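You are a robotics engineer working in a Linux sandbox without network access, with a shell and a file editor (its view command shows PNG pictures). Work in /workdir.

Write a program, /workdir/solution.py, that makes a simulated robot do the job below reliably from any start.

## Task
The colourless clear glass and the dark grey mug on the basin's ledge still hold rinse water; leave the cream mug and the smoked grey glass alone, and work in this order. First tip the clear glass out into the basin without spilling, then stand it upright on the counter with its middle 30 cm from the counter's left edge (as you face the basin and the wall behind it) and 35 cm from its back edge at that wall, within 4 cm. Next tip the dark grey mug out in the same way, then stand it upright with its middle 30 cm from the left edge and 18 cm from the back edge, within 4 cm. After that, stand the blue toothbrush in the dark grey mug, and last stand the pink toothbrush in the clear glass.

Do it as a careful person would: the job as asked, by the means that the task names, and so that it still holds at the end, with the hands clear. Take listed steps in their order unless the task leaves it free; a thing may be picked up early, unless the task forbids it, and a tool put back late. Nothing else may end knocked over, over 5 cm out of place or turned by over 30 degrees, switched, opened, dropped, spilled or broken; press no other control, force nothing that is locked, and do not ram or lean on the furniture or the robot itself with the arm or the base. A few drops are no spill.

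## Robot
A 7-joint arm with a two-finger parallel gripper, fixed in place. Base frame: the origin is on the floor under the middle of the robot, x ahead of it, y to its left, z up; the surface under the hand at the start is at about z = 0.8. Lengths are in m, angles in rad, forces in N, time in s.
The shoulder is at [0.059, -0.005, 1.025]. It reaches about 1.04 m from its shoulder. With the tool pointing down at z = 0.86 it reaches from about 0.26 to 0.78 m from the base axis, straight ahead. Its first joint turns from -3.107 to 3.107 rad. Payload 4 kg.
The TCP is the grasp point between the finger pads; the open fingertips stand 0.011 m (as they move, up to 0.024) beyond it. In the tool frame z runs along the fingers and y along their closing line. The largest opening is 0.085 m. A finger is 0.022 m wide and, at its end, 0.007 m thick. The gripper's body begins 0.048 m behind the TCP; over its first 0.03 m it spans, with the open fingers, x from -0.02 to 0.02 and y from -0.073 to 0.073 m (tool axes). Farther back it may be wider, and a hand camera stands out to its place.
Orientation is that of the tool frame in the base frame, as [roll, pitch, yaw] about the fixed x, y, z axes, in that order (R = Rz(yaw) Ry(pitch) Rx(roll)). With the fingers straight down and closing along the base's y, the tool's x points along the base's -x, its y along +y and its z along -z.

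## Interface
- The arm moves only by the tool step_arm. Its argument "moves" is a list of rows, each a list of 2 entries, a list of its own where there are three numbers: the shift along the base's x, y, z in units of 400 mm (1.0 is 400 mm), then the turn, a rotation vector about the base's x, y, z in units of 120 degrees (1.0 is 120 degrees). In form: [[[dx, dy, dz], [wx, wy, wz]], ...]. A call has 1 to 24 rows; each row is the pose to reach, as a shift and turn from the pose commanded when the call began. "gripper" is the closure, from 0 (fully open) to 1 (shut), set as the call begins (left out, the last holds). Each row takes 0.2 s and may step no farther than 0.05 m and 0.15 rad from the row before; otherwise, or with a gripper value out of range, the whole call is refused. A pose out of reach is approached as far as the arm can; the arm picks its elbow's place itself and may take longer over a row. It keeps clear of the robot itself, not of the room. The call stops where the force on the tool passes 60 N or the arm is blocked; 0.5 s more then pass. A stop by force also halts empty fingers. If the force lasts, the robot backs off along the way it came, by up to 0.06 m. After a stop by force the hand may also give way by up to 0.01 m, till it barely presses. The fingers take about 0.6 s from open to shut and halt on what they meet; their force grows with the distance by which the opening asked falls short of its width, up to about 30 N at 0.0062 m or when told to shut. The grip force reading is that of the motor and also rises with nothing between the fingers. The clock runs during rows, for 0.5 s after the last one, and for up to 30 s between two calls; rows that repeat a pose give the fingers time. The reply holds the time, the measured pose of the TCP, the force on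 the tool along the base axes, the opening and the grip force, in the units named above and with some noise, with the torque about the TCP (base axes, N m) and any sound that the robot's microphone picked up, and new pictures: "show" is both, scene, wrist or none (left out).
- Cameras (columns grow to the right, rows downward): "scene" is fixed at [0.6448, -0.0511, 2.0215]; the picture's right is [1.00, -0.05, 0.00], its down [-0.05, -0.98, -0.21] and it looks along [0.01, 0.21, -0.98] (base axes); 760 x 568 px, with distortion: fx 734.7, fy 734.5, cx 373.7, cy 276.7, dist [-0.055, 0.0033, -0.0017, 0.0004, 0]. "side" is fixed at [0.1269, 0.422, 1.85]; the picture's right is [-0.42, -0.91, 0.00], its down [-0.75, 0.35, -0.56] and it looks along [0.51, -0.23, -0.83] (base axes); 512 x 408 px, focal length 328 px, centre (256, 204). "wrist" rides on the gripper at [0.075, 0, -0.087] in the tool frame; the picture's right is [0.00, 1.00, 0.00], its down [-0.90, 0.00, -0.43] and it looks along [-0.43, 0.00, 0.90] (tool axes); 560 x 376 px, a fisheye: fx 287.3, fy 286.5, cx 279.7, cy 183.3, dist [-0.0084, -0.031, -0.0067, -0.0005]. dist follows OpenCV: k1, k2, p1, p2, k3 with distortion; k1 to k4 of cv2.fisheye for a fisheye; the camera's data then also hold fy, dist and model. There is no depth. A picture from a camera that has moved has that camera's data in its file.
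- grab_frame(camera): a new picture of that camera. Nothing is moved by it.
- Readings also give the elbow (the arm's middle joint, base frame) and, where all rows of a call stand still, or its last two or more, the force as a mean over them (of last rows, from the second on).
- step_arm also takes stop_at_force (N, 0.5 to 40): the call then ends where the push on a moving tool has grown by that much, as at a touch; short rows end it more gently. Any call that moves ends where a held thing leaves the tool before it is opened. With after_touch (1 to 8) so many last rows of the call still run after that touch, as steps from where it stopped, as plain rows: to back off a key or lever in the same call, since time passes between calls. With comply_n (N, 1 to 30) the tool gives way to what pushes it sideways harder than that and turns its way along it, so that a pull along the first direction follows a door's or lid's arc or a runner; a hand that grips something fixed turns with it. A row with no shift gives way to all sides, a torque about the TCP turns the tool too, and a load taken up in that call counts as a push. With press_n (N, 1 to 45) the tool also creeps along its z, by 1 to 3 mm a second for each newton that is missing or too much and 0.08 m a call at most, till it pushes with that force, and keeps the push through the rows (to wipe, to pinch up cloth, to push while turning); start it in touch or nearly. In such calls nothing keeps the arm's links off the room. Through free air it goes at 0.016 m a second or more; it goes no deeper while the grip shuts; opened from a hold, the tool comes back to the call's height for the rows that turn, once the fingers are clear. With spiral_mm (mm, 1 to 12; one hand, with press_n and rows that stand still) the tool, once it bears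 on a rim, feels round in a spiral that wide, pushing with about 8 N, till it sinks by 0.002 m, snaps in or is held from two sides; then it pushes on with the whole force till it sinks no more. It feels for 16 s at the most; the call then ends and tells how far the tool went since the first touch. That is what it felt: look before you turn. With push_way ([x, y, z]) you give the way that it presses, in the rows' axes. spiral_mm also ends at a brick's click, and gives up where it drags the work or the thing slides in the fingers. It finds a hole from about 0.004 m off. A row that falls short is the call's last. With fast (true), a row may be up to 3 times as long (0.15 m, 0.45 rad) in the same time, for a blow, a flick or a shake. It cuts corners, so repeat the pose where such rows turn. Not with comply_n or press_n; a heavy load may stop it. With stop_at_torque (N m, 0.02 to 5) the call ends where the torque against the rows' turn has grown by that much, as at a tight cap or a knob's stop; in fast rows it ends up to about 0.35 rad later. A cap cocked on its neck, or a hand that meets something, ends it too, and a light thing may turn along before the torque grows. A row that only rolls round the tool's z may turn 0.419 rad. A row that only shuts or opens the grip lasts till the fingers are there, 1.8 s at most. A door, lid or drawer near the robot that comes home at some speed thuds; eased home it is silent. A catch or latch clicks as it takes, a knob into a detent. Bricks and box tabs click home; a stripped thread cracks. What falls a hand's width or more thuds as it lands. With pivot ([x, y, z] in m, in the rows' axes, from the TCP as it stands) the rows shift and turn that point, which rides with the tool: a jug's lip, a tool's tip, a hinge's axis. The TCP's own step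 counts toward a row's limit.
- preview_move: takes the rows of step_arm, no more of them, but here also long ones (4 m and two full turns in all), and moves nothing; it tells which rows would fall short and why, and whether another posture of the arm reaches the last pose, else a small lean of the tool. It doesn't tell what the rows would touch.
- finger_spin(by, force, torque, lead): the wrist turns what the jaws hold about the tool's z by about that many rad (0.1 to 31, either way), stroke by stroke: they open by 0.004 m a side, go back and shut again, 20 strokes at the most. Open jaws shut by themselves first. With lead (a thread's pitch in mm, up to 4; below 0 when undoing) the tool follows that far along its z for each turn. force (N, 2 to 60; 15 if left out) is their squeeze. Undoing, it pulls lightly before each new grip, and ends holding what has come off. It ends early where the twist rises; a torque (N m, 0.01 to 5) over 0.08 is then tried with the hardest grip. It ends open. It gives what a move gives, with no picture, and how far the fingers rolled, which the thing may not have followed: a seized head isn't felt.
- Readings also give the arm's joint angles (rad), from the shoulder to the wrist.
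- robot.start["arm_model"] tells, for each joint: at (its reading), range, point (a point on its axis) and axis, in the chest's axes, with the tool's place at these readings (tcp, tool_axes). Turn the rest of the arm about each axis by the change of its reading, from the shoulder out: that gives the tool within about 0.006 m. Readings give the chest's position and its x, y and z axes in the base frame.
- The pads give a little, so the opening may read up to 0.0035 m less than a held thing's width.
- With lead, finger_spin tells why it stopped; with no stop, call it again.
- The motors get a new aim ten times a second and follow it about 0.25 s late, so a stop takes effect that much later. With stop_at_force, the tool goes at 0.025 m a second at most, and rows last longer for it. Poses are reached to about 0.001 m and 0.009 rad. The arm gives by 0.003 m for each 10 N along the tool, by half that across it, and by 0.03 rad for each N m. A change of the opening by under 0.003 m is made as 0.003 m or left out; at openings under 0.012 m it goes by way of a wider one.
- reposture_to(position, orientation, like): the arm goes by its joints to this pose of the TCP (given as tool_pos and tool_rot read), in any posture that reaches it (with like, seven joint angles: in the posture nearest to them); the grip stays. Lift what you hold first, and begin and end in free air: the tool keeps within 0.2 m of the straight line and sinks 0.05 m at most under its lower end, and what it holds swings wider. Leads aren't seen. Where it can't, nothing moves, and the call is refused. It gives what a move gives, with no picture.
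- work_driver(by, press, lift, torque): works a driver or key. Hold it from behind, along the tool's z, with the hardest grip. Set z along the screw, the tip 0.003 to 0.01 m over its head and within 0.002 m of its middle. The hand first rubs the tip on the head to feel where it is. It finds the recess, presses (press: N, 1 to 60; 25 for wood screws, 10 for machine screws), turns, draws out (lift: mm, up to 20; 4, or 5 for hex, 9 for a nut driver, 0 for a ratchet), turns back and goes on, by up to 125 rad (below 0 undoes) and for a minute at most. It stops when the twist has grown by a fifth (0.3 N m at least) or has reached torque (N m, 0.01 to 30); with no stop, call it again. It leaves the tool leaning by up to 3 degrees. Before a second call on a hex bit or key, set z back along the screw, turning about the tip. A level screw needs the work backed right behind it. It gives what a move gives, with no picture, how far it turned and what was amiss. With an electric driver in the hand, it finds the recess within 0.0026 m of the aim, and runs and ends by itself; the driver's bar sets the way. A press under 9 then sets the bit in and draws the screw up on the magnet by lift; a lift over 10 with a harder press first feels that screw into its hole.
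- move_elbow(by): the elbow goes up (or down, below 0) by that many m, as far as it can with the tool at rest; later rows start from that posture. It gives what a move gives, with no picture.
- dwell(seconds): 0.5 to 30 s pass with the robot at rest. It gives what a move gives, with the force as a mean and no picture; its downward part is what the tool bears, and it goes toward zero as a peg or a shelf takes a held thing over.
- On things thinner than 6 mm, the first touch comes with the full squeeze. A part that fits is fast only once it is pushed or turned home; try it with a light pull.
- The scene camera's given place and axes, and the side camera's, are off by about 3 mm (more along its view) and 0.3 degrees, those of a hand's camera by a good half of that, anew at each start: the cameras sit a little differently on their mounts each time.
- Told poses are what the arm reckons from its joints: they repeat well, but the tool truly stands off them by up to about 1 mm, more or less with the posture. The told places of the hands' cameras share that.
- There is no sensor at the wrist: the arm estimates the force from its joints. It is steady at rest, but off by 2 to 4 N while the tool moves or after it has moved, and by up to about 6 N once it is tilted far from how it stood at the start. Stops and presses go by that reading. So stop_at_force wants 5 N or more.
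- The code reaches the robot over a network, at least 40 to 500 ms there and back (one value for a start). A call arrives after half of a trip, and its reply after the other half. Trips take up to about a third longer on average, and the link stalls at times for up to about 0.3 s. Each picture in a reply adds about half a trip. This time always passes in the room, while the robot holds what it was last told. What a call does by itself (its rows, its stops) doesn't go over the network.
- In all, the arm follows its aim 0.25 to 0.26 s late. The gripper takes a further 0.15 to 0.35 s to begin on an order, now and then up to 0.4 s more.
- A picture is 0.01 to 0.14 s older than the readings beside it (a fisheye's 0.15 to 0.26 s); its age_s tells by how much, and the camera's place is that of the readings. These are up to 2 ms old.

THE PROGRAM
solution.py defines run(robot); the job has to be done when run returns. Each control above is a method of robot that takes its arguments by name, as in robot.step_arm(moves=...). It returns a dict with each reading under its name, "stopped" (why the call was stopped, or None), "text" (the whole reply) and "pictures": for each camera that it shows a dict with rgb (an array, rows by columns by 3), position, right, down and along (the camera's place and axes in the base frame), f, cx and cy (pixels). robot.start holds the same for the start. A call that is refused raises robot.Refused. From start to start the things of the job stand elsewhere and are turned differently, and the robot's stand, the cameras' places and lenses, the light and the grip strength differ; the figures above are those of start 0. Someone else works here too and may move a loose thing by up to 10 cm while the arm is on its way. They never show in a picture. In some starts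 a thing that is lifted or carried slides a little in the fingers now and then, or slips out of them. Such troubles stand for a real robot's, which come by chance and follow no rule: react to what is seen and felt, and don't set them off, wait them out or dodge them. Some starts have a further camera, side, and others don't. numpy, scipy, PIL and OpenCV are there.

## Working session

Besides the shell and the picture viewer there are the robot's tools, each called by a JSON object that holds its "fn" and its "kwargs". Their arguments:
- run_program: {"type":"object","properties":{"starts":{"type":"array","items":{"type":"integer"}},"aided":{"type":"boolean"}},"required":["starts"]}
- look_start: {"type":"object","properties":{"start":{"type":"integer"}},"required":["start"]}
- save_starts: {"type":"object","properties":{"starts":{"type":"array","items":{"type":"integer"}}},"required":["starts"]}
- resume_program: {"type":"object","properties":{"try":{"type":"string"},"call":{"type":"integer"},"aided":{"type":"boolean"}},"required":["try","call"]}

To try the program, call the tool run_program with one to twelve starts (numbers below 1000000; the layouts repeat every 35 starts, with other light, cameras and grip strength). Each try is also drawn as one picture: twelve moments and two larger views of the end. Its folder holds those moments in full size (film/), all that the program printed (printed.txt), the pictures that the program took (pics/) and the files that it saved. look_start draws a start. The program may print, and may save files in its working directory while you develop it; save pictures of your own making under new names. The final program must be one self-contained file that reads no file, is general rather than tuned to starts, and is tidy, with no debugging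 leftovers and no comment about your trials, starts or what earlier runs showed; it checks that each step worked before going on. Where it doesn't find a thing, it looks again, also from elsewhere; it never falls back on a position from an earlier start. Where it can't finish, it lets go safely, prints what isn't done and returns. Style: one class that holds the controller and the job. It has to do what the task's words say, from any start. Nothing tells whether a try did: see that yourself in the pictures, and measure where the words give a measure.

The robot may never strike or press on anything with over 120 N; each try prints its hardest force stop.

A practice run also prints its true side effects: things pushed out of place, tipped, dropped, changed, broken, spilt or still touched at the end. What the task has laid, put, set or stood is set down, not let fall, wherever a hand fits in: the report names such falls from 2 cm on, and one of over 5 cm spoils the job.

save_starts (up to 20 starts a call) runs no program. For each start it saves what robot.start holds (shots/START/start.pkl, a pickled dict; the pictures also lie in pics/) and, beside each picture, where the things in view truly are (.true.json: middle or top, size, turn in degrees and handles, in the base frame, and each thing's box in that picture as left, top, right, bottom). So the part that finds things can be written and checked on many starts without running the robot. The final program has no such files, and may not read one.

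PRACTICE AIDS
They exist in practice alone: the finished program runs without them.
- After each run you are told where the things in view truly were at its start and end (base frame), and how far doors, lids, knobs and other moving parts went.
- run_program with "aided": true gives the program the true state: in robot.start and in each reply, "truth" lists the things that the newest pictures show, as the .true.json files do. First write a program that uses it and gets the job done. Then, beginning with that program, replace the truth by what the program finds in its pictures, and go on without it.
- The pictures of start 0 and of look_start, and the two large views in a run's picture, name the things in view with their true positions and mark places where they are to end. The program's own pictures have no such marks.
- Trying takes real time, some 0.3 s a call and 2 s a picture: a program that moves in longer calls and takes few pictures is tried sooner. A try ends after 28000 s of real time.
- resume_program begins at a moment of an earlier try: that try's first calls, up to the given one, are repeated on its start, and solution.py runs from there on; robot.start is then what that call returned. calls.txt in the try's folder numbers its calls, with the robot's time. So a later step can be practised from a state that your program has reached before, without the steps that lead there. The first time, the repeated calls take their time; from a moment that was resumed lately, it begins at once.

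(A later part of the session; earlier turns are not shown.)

```bash
cd /workdir && sed -n 1,420p job.py
```

```text
"""Tip the clear glass and the dark mug out into the basin, stand them on the counter, and put
the blue toothbrush into the mug and the pink one into the glass.

Everything is planned in the vanity's frame: its origin is on the floor under the counter's back
left corner, x points at the wall, y to the left and z up. A pose is (position, rotation matrix).
"""
import contextlib
import itertools

import cv2
import numpy as np
from scipy.spatial.transform import Rotation

UP = np.array([0.0, 0.0, 1.0])

# The furniture.
COUNTER, LEDGE = 0.8, 0.922
COUNTER_FRONT, COUNTER_LEFT, LEDGE_FRONT = -0.84, 0.004, -0.115
BASIN_FRONT, BASIN_LEFT, BASIN_RIGHT, BASIN_CORNER = -0.437, -0.418, -0.922, 0.045
BASIN_MIDDLE = (BASIN_LEFT + BASIN_RIGHT) / 2
TAP = [((-0.05, -0.675, 0.92), (-0.05, -0.675, 1.08), 0.026),
       ((-0.05, -0.675, 1.05), (-0.185, -0.675, 1.055), 0.02),
       ((-0.05, -0.675, 1.095), (-0.125, -0.622, 1.1), 0.018)]
WALL_RELIEF = (0.99, 1.03, 1.2, 1.4), (0, 0.035, 0.12, 0.15)  # heights, and how far it stands out
POUR_SPOT = np.array([-0.27, -0.57])

# The cups: outer radius by height, where they go, and the height and pitch of the grip.
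GLASS, MUG = "clear glass", "dark grey mug"
CUPS = {
    GLASS: dict(heights=(0, 0.085), radii=(0.029, 0.0375), mouth=0.0375, plain=0.45,
                goal=np.array([-0.35, -0.30, COUNTER]), grip=0.039, pitch=21),
    MUG: dict(heights=(0, 0.018, 0.032, 0.058, 0.087), radii=(0.033, 0.0385, 0.04, 0.043, 0.045),
              mouth=0.0418, plain=0.75, goal=np.array([-0.18, -0.30, COUNTER]), grip=0.023, pitch=26),
}
CUP_FLOOR, HANDLE_RADIUS, HANDLE_REACH = 0.008, 0.0055, 0.038
ASKEW = 12  # degrees; a cup that leans less settles on its foot by itself

# The hand's way to a cup as (back, up) from the grip: flat under the tap, steep on the counter.
FLAT_WAY = ((0.14, 0.1), (0.11, 0.055), (0.065, 0.02), (0.03, 0.005), (0.015, 0.002), (0, 0))
STEEP_WAY = ((0.11, 0.17), (0.09, 0.13), (0.05, 0.09), (0.035, 0.04), (0.02, 0.012), (0, 0))

# A toothbrush, measured from its middle toward its head.
BRUSH_END, SLEEVE, NECK, BRUSH_RADIUS = 0.095, (-0.071, 0.001), (0.018, 0.058), 0.0045
LONGEST_SLIDE = 0.06  # from the grip at the neck until the head is between the pads
STANDING = 0.3  # the sine of the slope from which a brush counts as standing
BLUE, PINK = "blue toothbrush", "pink toothbrush"
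HOMES = {BLUE: MUG, PINK: GLASS}
TINTS = {BLUE: (-0.25, 0.52), PINK: (0.37, 0.22)}  # log red and blue over green, beyond the counter's
DARKEST = {BLUE: -2.0, PINK: -1.2}

# Where to look.
SURVEY_SPOT = np.array([-0.2, -0.35, 0.86])
CUP_PLACES = [np.array(place) for place in (
    (-0.07, -0.53, LEDGE), (-0.27, -0.27, COUNTER), (-0.52, -0.27, COUNTER), (-0.07, -0.81, LEDGE))]
BRUSH_PLACES = [np.array((x, y, COUNTER)) for x, y in (
    (-0.53, -0.33), (-0.27, -0.25), (-0.55, -0.62), (-0.62, -0.15), (-0.28, -0.65))]

OPEN, NARROW = 0.085, 0.028
WRIST_BEHIND, ARM_REACH = 0.31, 0.722
WRIST_CAMERA = np.array([0.075, 0, -0.087])


def unit(vector):
    return vector / np.linalg.norm(vector, axis=-1, keepdims=True)


def turn(axis, degrees):
    return cv2.Rodrigues(np.asarray(axis, float) * np.radians(degrees))[0]


def level(heading):
    return turn(UP, heading)[:, 0]


def attitude(heading, pitch, roll=0):
    """The tool pointing along a heading and pitched down (degrees), with its camera on top."""
    ahead = np.array([[0, 0, 1.0], [0, -1, 0], [1, 0, 0]])
    return turn(UP, heading) @ turn((0, 1, 0), pitch) @ ahead @ turn(UP, roll)


def segment_distance(points, first, last):
    span = np.subtract(last, first)
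    share = np.clip((points - first) @ span / (span @ span), 0, 1)
    return np.linalg.norm(points - first - share[..., None] * span, axis=-1)


def prism_distance(beside, above):
    """Signed distance from an upright solid, given the distances from its side and its top."""
    outside = np.hypot(np.maximum(beside, 0), np.maximum(above, 0))
    return outside + np.minimum(np.maximum(beside, above), 0)


def pieces(first, last, count, points=13):
    """A range cut into pieces, each as a row of evenly spaced values."""
    cuts = np.linspace(first, last, count + 1)
    return np.linspace(cuts[:-1], cuts[1:], points, axis=1)


def around(angle, radius, height):
    """Points given by their angle (rad) and radius round the z axis, and their height."""
    return np.stack(np.broadcast_arrays(radius * np.cos(angle), radius * np.sin(angle), height), axis=-1)


def climb(score, start, steps, reach):
    """Search a grid round a start, then ever finer ones; returns the best values and their score."""
    best, steps = np.array(start, float), np.array(steps, float)
    for _ in range(3):
        trials = best + steps * list(itertools.product(*[range(-far, far + 1) for far in reach]))
        scores = score(trials)
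        best, steps, reach = trials[scores.argmax()], steps / 2.5, np.minimum(reach, 2)
    return best, scores.max()


def edge_slopes(image):
    """A colour picture's slopes by column and by row, as multiples of the slopes nearby."""
    slopes = [cv2.Sobel(image, cv2.CV_32F, *order, scale=1 / 8) for order in ((1, 0), (0, 1))]
    strength = np.sqrt((slopes[0] ** 2 + slopes[1] ** 2).sum(axis=2))
    nearby = cv2.GaussianBlur(np.nan_to_num(strength), (0, 0), 5)[..., None] + 0.003
    return [slope / nearby for slope in slopes]


def sample(image, pixels):
    """A picture's values at these pixels; NaN outside it."""
    rows = pixels.reshape(len(pixels), -1, 2).astype(np.float32)
    values = cv2.remap(image, rows, None, cv2.INTER_LINEAR, borderValue=(np.nan,) * 4)
    return values.reshape(pixels.shape[:-1] + image.shape[2:])


class Job:
    def __init__(self, robot):
        self.robot = robot
        self.state = robot.start
        self.origin, self.axes = np.zeros(3), np.eye(3)
        self.camera_offset = np.zeros(3)  # how far the wrist camera is off its told place, in the tool frame
        self.counter_colour = None        # log red, green and blue in the wrist camera
        self.cups = {}        # name: middle of the foot
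        self.handle = None    # heading of the mug's handle if known; from the hand's heading while held
        self.emptied = set()  # names of the cups that have been tipped out
        self.spots = {}       # name: where the cup's foot is to stand
        self.brushes = {}     # name: (middle, direction toward the head)
        self.held = None      # name of what is in the fingers
        self.load = None      # a held brush's (middle, direction) or cup's (foot, axis), in the tool frame
        self.checked = False  # whether nothing has been touched since the last check began
        model = robot.start["arm_model"]
        chest = np.array(robot.start["chest position"])
        self.joints_at = np.array(model["at"])
        self.joint_range = np.array(model["range"])
        self.joint_points = np.array(model["point"]) + chest
        self.joint_axes = unit(np.array(model["axis"]))
        self.tool_at = np.array(model["tcp"]) + chest, np.array(model["tool_axes"]).T

    # ------------------------------------------------------------------ kinematics

    def local(self, point):
        return (np.asarray(point) - self.origin) @ self.axes

    def pose(self):
        rotation = Rotation.from_euler("xyz", self.state["tool_rot"]).as_matrix()
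        return self.local(self.state["tool_pos"]), self.axes.T @ rotation

    def bearing(self, point):
        """The heading from the arm's first joint to a point."""
        x, y, _ = point - self.local(self.joint_points[0])
        return np.degrees(np.arctan2(y, x))

    def spare_reach(self, pose):
        wrist = pose[0] - WRIST_BEHIND * pose[1][:, 2]
        return ARM_REACH - np.linalg.norm(wrist - self.local(self.joint_points[1]))

    def is_handy(self, pose):
        """Whether the wrist is in front of the robot at a pose, and the arm neither cramped nor stretched."""
        x, y, _ = pose[0] - WRIST_BEHIND * pose[1][:, 2] - self.local(np.zeros(3))
        return x > 0.12 and np.hypot(x, y) > 0.27 and 0.01 < self.spare_reach(pose) < ARM_REACH - 0.36

    def forward(self, joints):
        """The tool's pose, and each joint's point and axis, at these joint angles."""
        rotation, shift = self.axes.T, self.local(np.zeros(3))
        points, axes = [], []
        for point, axis, change in zip(self.joint_points, self.joint_axes, joints - self.joints_at):
            points.append(rotation @ point + shift)
            axes.append(rotation @ axis)
            rotation = rotation @ cv2.Rodrigues(axis * change)[0]
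            shift = points[-1] - rotation @ point
        pose = rotation @ self.tool_at[0] + shift, rotation @ self.tool_at[1]
        return pose, np.array(points), np.array(axes)

    def inverse(self, pose, joints):
        """Joint angles near the given ones that reach the pose with the elbow up, or None."""
        low, high = self.joint_range.T + np.array([[0.12], [-0.12]])
        for count in range(70):
            (position, rotation), points, axes = self.forward(joints)
            twist = Rotation.from_matrix(pose[1] @ rotation.T).as_rotvec()
            error = np.r_[pose[0] - position, 0.3 * twist]
            if count > 20 and np.linalg.norm(error) < 5e-4:
                return joints
            jacobian = np.vstack([np.cross(axes, position - points).T, 0.3 * axes.T])
            pull = -0.3 * joints * (0, 0, 1, 0, 0, 0, 0) * (count < 15)
            step = pull + jacobian.T @ np.linalg.solve(
                jacobian @ jacobian.T + 1e-4 * np.eye(6), error - jacobian @ pull)
            joints = np.clip(joints + step / max(1, np.abs(step).max() / 0.4), low, high)
        return None

    def postures(self, pose, for_cup=False):
        """The postures that reach a pose, the handiest first; for a cup, with the wrist bent up."""
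        now = np.array(self.state["joint angles"])
        x, y, _ = self.origin + self.axes @ (pose[0] - WRIST_BEHIND * pose[1][:, 2])
        seeds = [np.array([np.arctan2(y, x), 0.5, 0, 1.6, 0, bend, roll])
                 for bend in (-0.8, 0.8) for roll in (-2.2, 0, 2.2)]
        found = [self.inverse(pose, seed) for seed in seeds]
        found = [joints for joints in found if joints is not None and abs(joints[2]) < 1]
        return sorted(found, key=lambda joints: 0.1 * np.abs(joints - now).max()
                      + abs(joints[2]) + abs(joints[4]) + 2 * (for_cup and joints[5] > 0))

    # ------------------------------------------------------------------ room to move

    @staticmethod
    def fingertip(opening):
        """How far the fingertips stand beyond the TCP."""
        return np.sqrt(0.0575 ** 2 - (0.037 - (OPEN - opening) / 2) ** 2) - 0.033

    def hand_balls(self, opening, loaded=True):
        """Balls (x, y, z, radius) in the tool frame that cover the hand and what it holds."""
        gap, tip, share = opening / 2, self.fingertip(opening), opening / OPEN
        knuckle = (0.007, 0.057 + 0.009 * share, -0.064 - 0.022 * share, 0.007)
        elbow = (0.007, gap + 0.024, tip - 0.053, 0.007)
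        quarter = np.vstack([
            np.linspace((0.0075, gap + 0.0035, tip - 0.0035, 0.004),
                        (0.0075, gap + 0.0035, tip - 0.034, 0.004), 5),
            np.linspace((0.007, gap + 0.01, tip - 0.041, 0.007), elbow, 3),
            np.linspace(elbow, knuckle, 4),
            np.linspace(knuckle, (0.007, 0.035, -0.1, 0.01), 3),
            np.linspace((0.013, gap + 0.005, tip - 0.048, 0.007), (0.013, 0.013, -0.078, 0.007), 3)])
        balls = [quarter * (x, y, 1, 1) for x in (-1, 1) for y in (-1, 1)]
        balls += [np.linspace((0, 0, -0.1, 0.038), (0, 0, -0.24, 0.04), 7),
                  np.linspace((0, 0, -0.27, 0.048), (0, 0, -0.33, 0.05), 3),
                  [(-0.042, y, z, 0.013) for y in (-0.007, 0.007) for z in (-0.093, -0.11)],
                  [(0.08, 0, -0.098, 0.02)],
                  np.linspace((0.058, -0.03, -0.151, 0.021), (0.058, 0.03, -0.151, 0.021), 4)]
        if loaded and self.held in HOMES:
            middle, direction = self.load
            along = np.linspace(-BRUSH_END, BRUSH_END, 25)[:, None]
            balls.append(np.c_[middle + along * direction, np.full(25, 0.007)])
        elif loaded and self.held in CUPS:
            foot, axis = self.load
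            balls.append([np.r_[foot + height * axis, 0.05] for height in (0.025, 0.065)])
        return np.vstack(balls)

    @staticmethod
    def handle_line(foot, heading, angles):
        """Points along the middle of the mug's handle, by their angle (rad) round its loop."""
        radius, height = 0.047 + 0.03 * np.cos(angles), 0.047 + 0.027 * np.sin(angles)
        return foot + around(np.radians(heading), radius, height)

    def room_distance(self, points, without=None, brushes=True):
        """Distance from the wall, basin, tap, cups and brushes, leaving out the named thing."""
        x, y, z = np.moveaxis(points, -1, 0)
        distances = [-x - np.interp(z, *WALL_RELIEF)]
        front = BASIN_FRONT + BASIN_CORNER - x
        side = np.maximum(y - BASIN_LEFT, BASIN_RIGHT - y) + BASIN_CORNER
        taper = np.interp(z, (COUNTER, LEDGE), (0.018, 0))
        distances.append(prism_distance(prism_distance(front, side) - BASIN_CORNER + taper, z - LEDGE))
        distances += [segment_distance(points, first, last) - radius for first, last, radius in TAP]
        for name, foot in self.cups.items():
            if name not in (without, self.held):
                cup = CUPS[name]
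                radius = np.interp(z - foot[2], cup["heights"], cup["radii"])
                distances.append(prism_distance(np.hypot(x - foot[0], y - foot[1]) - radius,
                                                z - foot[2] - cup["heights"][-1]))
        if MUG in self.cups and self.held != MUG and self.handle is not None:
            distances += [np.linalg.norm(points - point, axis=-1) - HANDLE_RADIUS
                          for point in self.handle_line(self.cups[MUG], self.handle, np.linspace(-1.7, 1.7, 12))]
        for name, (middle, direction) in self.brushes.items():
            if brushes and name not in (without, self.held):
                ends = middle - BRUSH_END * direction, middle + BRUSH_END * direction
                distances.append(segment_distance(points, *ends) - 0.009)
        return np.min(distances, axis=0)

    def clearance(self, poses, opening, without=None, counter=False, loaded=True):
        """The hand's distance from the room at each of these poses."""
        balls = self.hand_balls(opening, loaded)
        points = np.array([position + balls[:, :3] @ rotation.T for position, rotation in poses])
        distance = self.room_distance(points, without)
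        if counter:
            distance = np.minimum(distance, points[..., 2] - COUNTER)
        return (distance - balls[:, 3]).min(axis=1)

    def is_clear(self, poses):
        """Whether a way keeps the hand well off the room; near its ends it may be as close as they are."""
        room = self.clearance(poses, self.opening(), counter=True)
        leeway = np.linspace(-0.006, 0.1, len(poses))
        needed = np.minimum(room[0] + leeway, max(room[-1], 0.006) + leeway[::-1])
        return (room > np.minimum(needed, 0.025)).all()

    # ------------------------------------------------------------------ moving

    def command(self, control, **arguments):
        self.state = getattr(self.robot, control)(**arguments)
        return not self.state["stopped"]

    def opening(self):
        return float(np.clip(self.state["grip_width"], 0, OPEN))

    def grip(self, opening):
        self.command("step_arm", moves=[[[0, 0, 0], [0, 0, 0]]], gripper=1 - opening / OPEN)

    def arrived(self, pose):
        """Whether the tool is at this pose; an arm that lags under a load is given time."""
        for allowed in (0.003, 0.006, 0.006):
            if np.linalg.norm(pose[0] - self.pose()[0]) > allowed:
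                self.command("dwell", seconds=1)
        position, rotation = self.pose()
        angle = Rotation.from_matrix(pose[1] @ rotation.T).magnitude()
        return np.linalg.norm(pose[0] - position) < 0.006 and angle < 0.06

    @staticmethod
    def line(start, end, stride, twist=0.09):
        """Evenly spaced poses from just after start to end."""
        shift = end[0] - start[0]
        spin = Rotation.from_matrix(end[1] @ start[1].T).as_rotvec()
        count = int(max(np.linalg.norm(shift) / stride, np.linalg.norm(spin) / twist)) + 1
        return [(start[0] + share * shift, cv2.Rodrigues(share * spin)[0] @ start[1])
                for share in np.arange(1, count + 1) / count]

    def follow(self, poses, **options):
        """Run through closely spaced poses; True if the last one was reached without a stop."""
        for first in range(0, len(poses), 24):
            chunk = poses[first:first + 24]
            position, rotation = self.pose()
            rows = [[(self.axes @ (p - position) / 0.4).tolist(),
                     (self.axes @ Rotation.from_matrix(r @ rotation.T).as_rotvec(degrees=True)
                      / 120).tolist()] for p, r in chunk]
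            if not self.command("step_arm", moves=rows, **options) or not self.arrived(chunk[-1]):
                return False
        return True

    def glide(self, *poses, stride=0.025, **options):
        """Move in straight lines through the poses."""
        corners = (self.pose(),) + poses
        return self.follow([pose for start, end in zip(corners, poses)
                            for pose in self.line(start, end, stride)], **options)

    def shift(self, *offsets, **options):
        """Move through these offsets from where the tool is, without turning it."""
        position, rotation = self.pose()
        return self.glide(*[(position + offset, rotation) for offset in offsets], **options)

    def joint_way(self, pose, for_cup=False):
        """Postures a short hop apart that lead to a pose and keep clear of the room; none if that fails."""
        now = np.array(self.state["joint angles"])
        postures = self.postures(pose, for_cup)[:1 if for_cup else 4]
        for joints, arch in itertools.product(postures, (0, 0.1, 0.2, 0.35, 0.5)):
            hops = max(int(np.abs(joints - now)[:6].max() / 0.7) + 1, 3 if arch else 1)
            share = np.linspace(0, 1, hops + 1)[:, None]
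            stops = now + share * (joints - now) - arch * np.sin(np.pi * share) * (0, 1, 0, 0, 0, 0, 0)
            way = np.vstack(np.linspace(stops[:-1], stops[1:], 36 // hops, axis=1))
            if self.is_clear([self.forward(step)[0] for step in way]):
                return list(stops[1:])
        return []

    def swing(self, pose, for_cup=False):
        """Go to a pose along a way that is clear of the room: by the joints, else straight."""
        stops = self.joint_way(pose, for_cup)
        if stops:
            with contextlib.suppress(self.robot.Refused):
                return (all(self.hop(self.forward(stop)[0], stop) for stop in stops[:-1])
                        and self.hop(pose, stops[-1]))
        straight = self.line(self.pose(), pose, 0.025)
        return self.is_clear([self.pose()] + straight) and self.follow(straight)

    def hop(self, pose, joints):
        return self.command(
            "reposture_to", position=(self.origin + self.axes @ pose[0]).tolist(),
            orientation=Rotation.from_matrix(self.axes @ pose[1]).as_euler("xyz").tolist(),
            like=joints.tolist())

    def touch_down(self, pose, beyond):
        """Lower what is held onto what it is to rest on, which is expected at this pose."""
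        end = pose[0] - beyond * UP, pose[1]
        for force in (6, 9):
            self.glide(end, stride=0.003, stop_at_force=force)
            if self.pose()[0][2] < pose[0][2] + 0.004:
                break

    def rise(self):
        """Draw the hand back along its fingers and up, until it is above everything."""
        position, rotation = self.pose()
        if position[2] < LEDGE + 0.08:
            back = -0.05 * rotation[:, 2]
            self.shift(back, back + max(LEDGE + 0.09 - position[2] - back[2], 0) * UP)

    # ------------------------------------------------------------------ seeing

    def view(self, picture, mask_hand=True):
        """A picture with the maps that the fits use; what the hand or the lens rim hides is NaN."""
        logs = cv2.GaussianBlur(np.log(picture["rgb"].astype(np.float32) + 12), (0, 0), 1.0)
        view = dict(picture, logs=logs, slopes=edge_slopes(logs))
        if picture.get("model") == "fisheye":
            position, rotation = self.pose()
            view["position"] = picture["position"] + self.axes @ rotation @ self.camera_offset
            rows, columns = np.indices(logs.shape[:2])
            hidden = np.uint8(np.hypot(columns - view["cx"], rows - view["cy"]) > view["f"])
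            balls = self.hand_balls(self.opening(), loaded=self.held in HOMES)
            balls = balls[(balls[:, 2] > balls[:, 0] - 0.12) & mask_hand]
            pixels = self.project(view, position + balls[:, :3] @ rotation.T)
            sizes = view["f"] * balls[:, 3] / np.linalg.norm(balls[:, :3] - WRIST_CAMERA, axis=1)
            for pixel, size in zip(pixels.round().astype(int), sizes):
                cv2.circle(hidden, pixel.tolist(), int(size) + 3, 1, -1)
            for image in (logs, *view["slopes"]):
                image[hidden > 0] = np.nan
        return view

    def look(self, camera="wrist", mask_hand=True):
        self.command("dwell", seconds=0.5)
        return self.view(self.robot.grab_frame(camera=camera)["pictures"][camera], mask_hand)

    def look_at(self, point, dip, distance, aside=0, offsets=(-0.05, 0.05), **options):
        """Wrist views of a point from side by side; steeper and farther if the arm needs the room."""
        heading = self.bearing(point) + aside
        for steeper, farther in itertools.product(range(0, 60, 8), (0, 0.04, 0.08)):
            rotation = attitude(heading, dip + steeper - 12)
```

```bash
cd /workdir && sed -n 420,830p job.py
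```

```text
            rotation = attitude(heading, dip + steeper - 12)
            eye = point - (distance + farther) * attitude(heading, dip + steeper)[:, 2]
            poses = [(eye - rotation @ WRIST_CAMERA + offset * level(heading + 90), rotation)
                     for offset in offsets]
            way = poses[:1] + self.line(poses[0], poses[-1], 0.02)
            if (all(map(self.is_handy, way)) and self.clearance(way, self.opening(), counter=True).min() > 0.026
                    and self.swing(poses[0])):
                return [self.look(**options)] + [self.look(**options) for pose in poses[1:] if self.glide(pose)]
        return []

    def eye(self, view):
        return self.local(view["position"])

    def camera_axes(self, view):
        return np.array([view[name] for name in ("right", "down", "along")]) @ self.axes

    def project(self, view, points):
        """The pixels at which a camera shows these points."""
        x, y, z = np.moveaxis((points - self.eye(view)) @ self.camera_axes(view).T, -1, 0)
        k = view.get("dist", np.zeros(5))
        radius = np.hypot(x, y) + 1e-9
        if view.get("model") == "fisheye":
            angle = np.minimum(np.arctan2(radius, z), 1.4)
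            scale = angle * np.polyval([*k[::-1], 1], angle ** 2) / radius
            u, v = x * scale, y * scale
        else:
            u, v = np.array([x, y]) / np.maximum(z, radius / 1.5)
            square = u * u + v * v
            scale = np.polyval([k[4], k[1], k[0], 1], square) + 2 * (k[2] * v + k[3] * u)
            u, v = u * scale + k[3] * square, v * scale + k[2] * square
        return np.stack([view["cx"] + view["f"] * u,
                         view["cy"] + view.get("fy", view["f"]) * v], axis=-1)

    def rays(self, view, pixels):
        """The directions in which a camera sees these pixels."""
        matrix = np.array([[view["f"], 0, view["cx"]],
                           [0, view.get("fy", view["f"]), view["cy"]], [0, 0, 1]])
        lens = cv2.fisheye if view.get("model") == "fisheye" else cv2
        flat = lens.undistortPoints(np.float64(pixels)[:, None], matrix,
                                    np.float64(view.get("dist", np.zeros(5))))[:, 0]
        return unit(np.c_[flat, np.ones(len(flat))] @ self.camera_axes(view))

    def curve_slopes(self, view, curves):
        """A view's mean colour slope across and along each short curve (..., points, 3)."""
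        pixels = self.project(view, curves).astype(np.float32)
        middles = (pixels[..., 1:, :] + pixels[..., :-1, :]) / 2
        along = unit(np.diff(pixels, axis=-2) + 1e-9)
        by_column, by_row = (sample(image, middles) for image in view["slopes"])
        return ((by_column * along[..., 1:] - by_row * along[..., :1]).mean(axis=-2),
                (by_column * along[..., :1] + by_row * along[..., 1:]).mean(axis=-2))

    def edge_scores(self, view, curves):
        """How plainly each short curve shows as an edge: about 1 if it does."""
        across, along = np.linalg.norm(self.curve_slopes(view, curves), axis=-1)
        return np.nan_to_num(np.maximum(across - 2 * along, 0), nan=0.1)

    def calibrate_wrist(self, view):
        """Find where the wrist camera truly sits from the edges of the open finger pads."""
        position, rotation = self.pose()
        gap, tip = self.opening() / 2, self.fingertip(self.opening())
        edges = np.vstack([pieces((-0.011, 1, tip - 0.002), (-0.011, 1, tip - 0.034), 2),
                           pieces((-0.009, 1, tip), (0.009, 1, tip), 2)])
        edges = np.vstack([edges * (1, side * gap, 1) for side in (-1, 1)])
        offset, score = climb(
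            lambda trials: self.edge_scores(
                view, position + (edges - trials[:, None, None]) @ rotation.T).mean(axis=1),
            np.zeros(3), (0.001,) * 3, (7, 7, 7))
        if score > 1.5:
            self.camera_offset = self.camera_offset + offset

    # ------------------------------------------------------------------ finding the vanity

    @staticmethod
    def vanity_edges():
        """Short curves along the counter's edges and the crest of the basin's rim."""
        front, crest = BASIN_FRONT + BASIN_CORNER, BASIN_CORNER - 0.004
        left, right = BASIN_LEFT - BASIN_CORNER, BASIN_RIGHT + BASIN_CORNER
        return np.vstack([
            pieces((0, COUNTER_LEFT, COUNTER), (COUNTER_FRONT, COUNTER_LEFT, COUNTER), 10),
            pieces((COUNTER_FRONT, 0, COUNTER), (COUNTER_FRONT, right, COUNTER), 8),
            pieces((0.005, 0, COUNTER), (0.005, BASIN_LEFT, COUNTER), 6),
            pieces((0, left + crest, LEDGE), (front, left + crest, LEDGE), 6),
            pieces((0, right - crest, LEDGE), (front, right - crest, LEDGE), 6),
            pieces((front - crest, left, LEDGE), (front - crest, right, LEDGE), 6),
            (front, left, 0) + around(pieces(np.pi / 2, np.pi, 1), crest, LEDGE),
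            (front, right, 0) + around(pieces(-np.pi, -np.pi / 2, 1), crest, LEDGE)])

    def guess_vanity(self, view):
        """Try every place and heading of the vanity against the edges that a fixed camera shows."""
        self.origin, self.axes = np.zeros(3), np.eye(3)
        cell, size = 0.012, 256
        x, y = (np.indices((3 * size, 3 * size)) - 1) * cell / 3 - size * cell / 2
        curves = self.vanity_edges()
        points, steps = curves[:, 1:].reshape(-1, 3), np.diff(curves, axis=1).reshape(-1, 3)
        spectra = {}
        for height in (COUNTER, LEDGE):
            plan = sample(view["logs"], self.project(view, np.dstack([x, y, height + 0 * x])))
            by_y, by_x = edge_slopes(plan)
            lines = np.nan_to_num((by_y - 1j * by_x) ** 2).sum(axis=2)
            spectra[height] = np.fft.fft2(lines.reshape(size, 3, size, 3).mean(axis=(1, 3)))
        best = -np.inf
        for heading in np.arange(0, 360, 1.5):
            axes, total = turn(UP, heading), 0
            cells = np.int32(np.round(points @ axes[:2].T / cell)) % size
            lines = (unit(steps) @ (axes[0] + 1j * axes[1])) ** 2
            for height, spectrum in spectra.items():
                template = np.zeros((size, size), complex)
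                np.add.at(template, tuple(cells.T), lines * np.isclose(points[:, 2], height))
                total = total + spectrum * np.fft.fft2(template).conj()
            scores = np.fft.ifft2(total).real
            if scores.max() > best:
                best, place = scores.max(), np.unravel_index(scores.argmax(), scores.shape)
                self.origin, self.axes = np.r_[(np.array(place) - size / 2) * cell, 0], axes

    def fit_vanity(self, view):
        """Shift and turn the vanity's frame onto the edges in a view; True if they show well."""
        pivot = np.array([BASIN_FRONT, BASIN_LEFT, 0])
        curves = self.vanity_edges() - pivot

        def score(trials):
            moved = [curves @ turn(UP, heading).T + pivot + (x, y, 0) for x, y, heading in trials]
            return self.edge_scores(view, np.array(moved)).mean(axis=1)

        (x, y, heading), best = climb(score, np.zeros(3), (0.004, 0.004, 0.5), (6, 6, 4))
        self.origin = self.origin + self.axes @ (pivot + (x, y, 0) - turn(UP, heading) @ pivot)
        self.axes = self.axes @ turn(UP, heading)
        return best > 0.7

    def glimpse_vanity(self):
        """Find the vanity roughly from a fixed camera, with the arm turned aside if it is in the way."""
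        cameras = [camera for camera in ("scene", "side") if camera in self.robot.start["pictures"]]
        for swerve in (0, 30, -60):
            position, rotation = self.pose()
            base, spin = self.local(np.zeros(3)), turn(UP, swerve)
            self.glide((base + spin @ (position - base), spin @ rotation))
            for camera in cameras:
                view = self.look(camera)
                self.guess_vanity(view)
                if self.fit_vanity(view):
                    return
        raise RuntimeError("the vanity is not to be seen")

    def locate_vanity(self):
        """Find the vanity exactly from the wrist camera, and note the counter's colour in it."""
        self.glimpse_vanity()
        for dip, aside in ((47, 0), (52, -20), (52, 20)):
            for first in self.look_at(SURVEY_SPOT, dip, 0.48, aside, offsets=(0,), mask_hand=False):
                self.calibrate_wrist(first)
                view = self.look()
                if self.fit_vanity(view):
                    green = view["logs"][..., 1]
                    self.counter_colour = np.median(view["logs"][green > np.nanpercentile(green, 60)], axis=0)
                    return
        raise RuntimeError("the wrist camera does not show the vanity")

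    # ------------------------------------------------------------------ finding cups

    def cup_edges(self, name, view, feet):
        """Short curves along the mouth, sides and foot that a cup at each of these places shows."""
        heights, radii, mouth = (CUPS[name][key] for key in ("heights", "radii", "mouth"))
        x, y, above = (self.eye(view) - feet).T[..., None, None]
        facing = np.arctan2(y, x)
        z = pieces(0.004, heights[-1] - 0.008, 3)
        radius, lower, upper = (np.interp(z + step, heights, radii) for step in (0, -0.004, 0.004))
        cone = radius + (upper - lower) / 0.008 * (above - z)
        grazing = np.arccos(np.clip(cone / np.hypot(x, y), -1, 0.95))
        return feet[:, None, None] + np.hstack([
            around(facing + pieces(0, 2 * np.pi, 8), mouth, heights[-1]),
            around(facing + grazing, radius, z), around(facing - grazing, radius, z),
            around(facing + pieces(-1, 1, 3) * grazing[:, :1, :1], radii[0], 0)])

    def outline_score(self, views, curves_in):
        """The mean score of the curves (..., curves, points, 3) of an outline, by their size in each view."""
        total = 0
        for view in views:
            curves = curves_in(view)
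            sizes = np.linalg.norm(np.diff(unit(curves[..., ::4, :] - self.eye(view)), axis=-2), axis=-1)
            total += np.average(np.minimum(self.edge_scores(view, curves), 1.2), axis=-1, weights=sizes.sum(axis=-1))
        return total / len(views)

    def cup_scores(self, name, views, feet, water=False):
        """How plainly the views show a cup at each place, with a water line at any one height."""
        scores = self.outline_score(views, lambda view: self.cup_edges(name, view, feet))
        if not water:
            return scores
        z = np.arange(0.016, 0.05, 0.0015)[:, None, None]
        lines = around(pieces(0, 2 * np.pi, 8), np.interp(z, CUPS[name]["heights"], CUPS[name]["radii"]), z)
        return (2 * scores + self.outline_score(views, lambda _: feet[:, None, None, None] + lines).max(axis=1)) / 3

    def disc_colours(self, views, middle, radii):
        """The log colours that the views show on some level circles round a point."""
        points = middle + around(np.linspace(0, 2 * np.pi, 40), np.array(radii)[:, None], 0)
        logs = np.vstack([sample(view["logs"], self.project(view, points)) for view in views])
        return logs[np.isfinite(logs[..., 0])]

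    def is_dark_mug(self, views, foot):
        """Tell the dark mug from a light one by its black mouth."""
        mouth = self.disc_colours(views, foot + CUPS[MUG]["heights"][-1] * UP, (0.012, 0.024, 0.033))
        return len(mouth) > 20 and np.percentile(mouth[:, 1], 20) < self.counter_colour[1] - 1.5

    def is_clear_glass(self, views, foot, score):
        """Tell the clear glass by its light and its bluish water, and by no mug fitting there as well."""
        inside = self.disc_colours(views, foot + 0.015 * UP, (0.008, 0.018, 0.025))
        floor = self.disc_colours(views, foot, (0.045, 0.055))
        if min(len(inside), len(floor)) < 20:
            return False
        red, green, blue = np.median(inside, axis=0) - np.percentile(floor, 75, axis=0)
        return (green > -0.4 and (foot[2] < LEDGE or blue - red > 0.05)
                and all(rival < score for _, rival in self.cup_fits(MUG, views, foot, 0.03)))

    def cup_fits(self, name, views, near, within):
        """The best few fits of a cup that stands near a place, as (foot, score)."""
        x, y = np.mgrid[-within:within:0.003, -within:within:0.003].reshape(2, -1) + near[:2, None]
        on_ledge = (x > LEDGE_FRONT) & (BASIN_RIGHT < y) & (y < BASIN_LEFT)
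        feet = np.c_[x, y, np.where(on_ledge, LEDGE, COUNTER)]
        room = self.room_distance(feet + 0.07 * UP, without=name, brushes=False)
        feet = feet[(room > CUPS[name]["radii"][-1] - 0.012) & (x > COUNTER_FRONT) & (y < 0)]
        scores = np.concatenate([[]] + [self.cup_scores(name, views, feet[first:first + 2000])
                                        for first in range(0, len(feet), 2000)])
        fits = []
        while len(fits) < 4 and scores.max(initial=0) > 0.15:
            foot = feet[scores.argmax()]
            scores[np.linalg.norm(feet - foot, axis=1) < 0.012] = 0
            water = name == GLASS and foot[2] == LEDGE
            fits.append(climb(lambda trials: self.cup_scores(name, views, trials, water),
                              foot, (0.0015, 0.0015, 0), (2, 2, 0)))
        return fits

    def see_cup(self, name, views, near, within=0.12):
        """Where the views show a cup near a place, or None; a fit counts more where it is expected."""
        expected = self.cups.get(name, np.inf)
        fits = [(foot, score + 0.13 * (np.linalg.norm(foot - expected) < 0.006))
                for foot, score in (self.cup_fits(name, views, near, within) if views else ())]
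        for foot, score in sorted(fits, key=lambda fit: -fit[1]):
            if score > CUPS[name]["plain"] and (
                    self.is_dark_mug(views, foot) if name == MUG else self.is_clear_glass(views, foot, score)):
                self.cups[name] = foot
                return foot
        return None

    def cup_has_moved(self, name):
        """Whether the wrist camera shows a cup plainly, and clearly off where it was measured."""
        return any(score > CUPS[name]["plain"] + 0.15 and np.linalg.norm(foot - self.cups[name]) > 0.03
                   for foot, score in self.cup_fits(name, [self.look()], self.cups[name], 0.11))

    def see_held_cup(self):
        """Measure how the held mug sits: gripped low as it is, it may swing round the closing line."""
        if self.held != MUG:
            return
        view, (position, rotation) = self.look(), self.pose()

        def score(trials):
            scores = np.zeros(len(trials))
            for lean in np.unique(trials[:, 0]):
                rows = trials[:, 0] == lean
                upright = rotation @ turn((0, 1, 0), lean) @ attitude(0, 0).T
                axes = dict(zip(("right", "down", "along"), self.camera_axes(view) @ upright @ self.axes.T))
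                seen = dict(view, position=self.origin + self.axes @ ((self.eye(view) - position) @ upright), **axes)
                feet = np.c_[trials[rows, 2], 0 * trials[rows, 0], -trials[rows, 1]]
                scores[rows] = self.cup_scores(MUG, [seen], feet)
            return scores

        start = CUPS[MUG]["pitch"] - 15, CUPS[MUG]["grip"] + 0.005, 0.003
        (lean, height, depth), best = climb(score, start, (2.5, 0.002, 0.002), (18, 13, 7))
        axes = turn((0, 1, 0), lean)
        if best > 0.55 and axes[:, 0] @ self.load[1] < np.cos(np.radians(8)):
            self.load = axes @ (-height, 0, depth), axes[:, 0]

    def see_handle(self, views):
        """Note where the mug's handle points, if it shows plainly."""
        headings = np.arange(-180, 180, 6)
        lines = np.array([self.handle_line(self.cups[MUG], heading, pieces(-1.45, 1.45, 5))
                          for heading in headings])
        scores = []
        for view, side in itertools.product(views, (-1, 1)):
            across = unit(np.cross(np.gradient(lines, axis=2), lines - self.eye(view)))
            scores.append(self.edge_scores(view, lines + side * HANDLE_RADIUS * across))
        scores = np.minimum(scores, 1.2).mean(axis=(0, 2))
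        if scores.max() > 0.5:
            self.handle = headings[scores.argmax()]

    def find_cup(self, name):
        """Look for a cup where it should be, then along the ledge and over the counter."""
        places = [self.cups[name]] if name in self.cups else []
        for place, (dip, aside) in itertools.product(places + CUP_PLACES, ((50, 0), (50, -25), (70, 20))):
            views = self.look_at(place + 0.03 * UP, dip, 0.29, aside, offsets=(-0.04, 0.04))
            if self.see_cup(name, views, place, 0.15) is not None:
                if name == MUG:
                    self.see_handle(views)
                return
        raise RuntimeError(f"the {name} is not to be seen")

    # ------------------------------------------------------------------ finding brushes

    def sleeve_rays(self, name, view):
        """The directions in which a view shows the ends of a brush's coloured sleeve, or None."""
        red, green, blue = np.moveaxis(view["logs"] - self.counter_colour, -1, 0)
        tint = np.array(TINTS[name]) * (1.5, 1)
        off = np.hypot(1.5 * (red - green) - tint[0], blue - green - tint[1]) / np.linalg.norm(tint)
        off[~(green > DARKEST[name])] = np.inf
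        count, labels = cv2.connectedComponents(np.uint8(off < 0.5))
        true_pixels = np.bincount(labels[off < 0.3], minlength=count)
        if true_pixels.max() < 12:
            return None
        pixels = np.argwhere(labels == true_pixels.argmax())[:, ::-1]
        middle = pixels.mean(axis=0)
        axis = np.linalg.svd(pixels - middle, full_matrices=False)[2][0]
        return self.rays(view, middle + np.outer(np.percentile((pixels - middle) @ axis, (1, 99)), axis))

    def sleeve_ends(self, name, views):
        """Both ends of a brush's sleeve from two views, the lower end first, or None."""
        rays = [self.sleeve_rays(name, view) for view in views]
        if len(rays) < 2 or rays[0] is None or rays[1] is None:
            return None
        eyes = [self.eye(view) for view in views]
        if np.diff(rays[0], axis=0)[0] @ np.diff(rays[1], axis=0)[0] < 0:
            rays[1] = rays[1][::-1]
        flat = [eye + ray * (COUNTER + 0.007 - eye[2]) / ray[:, 2:] for eye, ray in zip(eyes, rays)]
        if np.linalg.norm(flat[0] - flat[1], axis=1).max() < 0.004:
            return np.mean(flat, axis=0) * (1, 1, 0) + (COUNTER + BRUSH_RADIUS) * UP
        normals = unit(np.array([np.cross(*pair) for pair in rays]))
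        ends = []
        for pair in zip(*rays):  # where the sleeve lies is surer than where it ends
            rows = np.vstack([normals, 0.1 * np.cross(pair, normals)])
            ends.append(np.linalg.lstsq(rows, (rows * (2 * eyes)).sum(axis=1), rcond=None)[0])
        return np.array(sorted(ends, key=lambda end: end[2]))

    def brush_score(self, views, middle, direction):
        """How plainly the views show the neck and head of a brush that lies like this; 0 if it is cut off."""
        whole = middle + np.linspace(SLEEVE[0] - 0.01, NECK[1], 30)[:, None] * direction
        along = pieces(0.008, 0.09, 4)[..., None]
        line = middle + along * direction
        half = np.interp(along, (0, 0.02, 0.06, 0.072), (0.006, 0.004, 0.004, 0.0065))
        shifts = np.linspace(-0.003, 0.003, 7)[:, None, None, None]
        scores = []
        for view in views:
            if np.isnan(sample(view["logs"], self.project(view, whole))).any():
                return 0
            across = unit(np.cross(direction, line - self.eye(view)))
            sides = np.array([self.curve_slopes(view, line + (shifts + side * half) * across)[0] for side in (-1, 1)])
            left, right = sides / np.maximum(np.linalg.norm(sides, axis=-1, keepdims=True) / 1.2, 1)
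            scores.append(np.nan_to_num(np.linalg.norm(left - right, axis=-1) / 2).max(axis=0).mean())
        return np.mean(scores)

    def see_brush(self, name, views):
        """Whether two views show a brush plainly; if so, note how it lies."""
        ends = self.sleeve_ends(name, views)
        if ends is None:
            return False
        ways = unit(ends - ends[::-1])
        fits = list(zip(ends + 0.0015 * ways, ways))
        scores = [self.brush_score(views, *fit) for fit in fits]
        shortest = 0.03 if ways[1, 2] > 0.5 else 0.055
        if max(scores) < 0.8 or not shortest < np.linalg.norm(ends[1] - ends[0]) < 0.085:
            return False
        self.brushes[name] = fits[np.argmax(scores)]
        return True

    def sleeve_at(self, name, view, height):
        """The ends of a brush's sleeve from one view, taken to be at this height, or None."""
        rays, eye = self.sleeve_rays(name, view), self.eye(view)
        if rays is None or rays[:, 2].max() > -0.3:
            return None
        return eye + rays * (height - eye[2]) / rays[:, 2:]

    def find_brush(self, name):
        """Look for a brush where it should be, then all over; look closer where its colour shows."""
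        places = [self.brushes[name][0]] if name in self.brushes else []
        for place in places + BRUSH_PLACES:
            blanks = 0
            for dip, aside in ((65, 0), (55, -40), (55, 40), (80, 0), (45, 0)):
                views = self.look_at(place, dip, 0.32, aside)
                if self.see_brush(name, views) and np.linalg.norm(self.brushes[name][0] - place) < 0.15:
                    return
                glimpses = [self.sleeve_at(name, view, place[2]) for view in views]
                glimpses = [ends.mean(axis=0) for ends in glimpses if ends is not None]
                blanks += bool(views) and not glimpses
                place = glimpses[0] if glimpses else place
                if blanks == 2:
                    break
        raise RuntimeError(f"the {name} is not to be seen")

    def brush_has_moved(self, name):
        """Whether the wrist camera shows a brush's sleeve clearly off where it was measured."""
        middle, direction = self.brushes[name]
        view = self.look(mask_hand=False)
        rays = self.sleeve_rays(name, view)
        if rays is None:
            return False
        sleeve = middle + np.linspace(SLEEVE[0] - 0.015, SLEEVE[1] + 0.015, 50)[:, None] * direction
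        misses = np.linalg.norm(np.cross(rays[:, None], sleeve - self.eye(view)), axis=-1)
        return misses.min(axis=1).max() > 0.008

    def brush_has_slid(self):
        """Whether the held brush's sleeve has sunk away from the pads; if so, reckon with the worst."""
        view, (position, rotation) = self.look(mask_hand=False), self.pose()
        middle, direction = self.load
        sleeve = middle + (SLEEVE[1] - np.linspace(0.012, 0.02, 9))[:, None] * direction
        logs = sample(view["logs"], self.project(view, position + sleeve @ rotation.T))
        red, green, blue = np.median(logs, axis=0) - self.counter_colour
        tint = np.array(TINTS[self.held])
        if tint @ (red - green, blue - green) > 0.6 * tint @ tint:
            return False
        self.load = middle - LONGEST_SLIDE * direction, direction
        return True

    # ------------------------------------------------------------------ cups

    @staticmethod
    def cup_way(name, foot, heading, aside=0.0):
        """The poses by which the open hand comes to a cup, from far off to the grip."""
```

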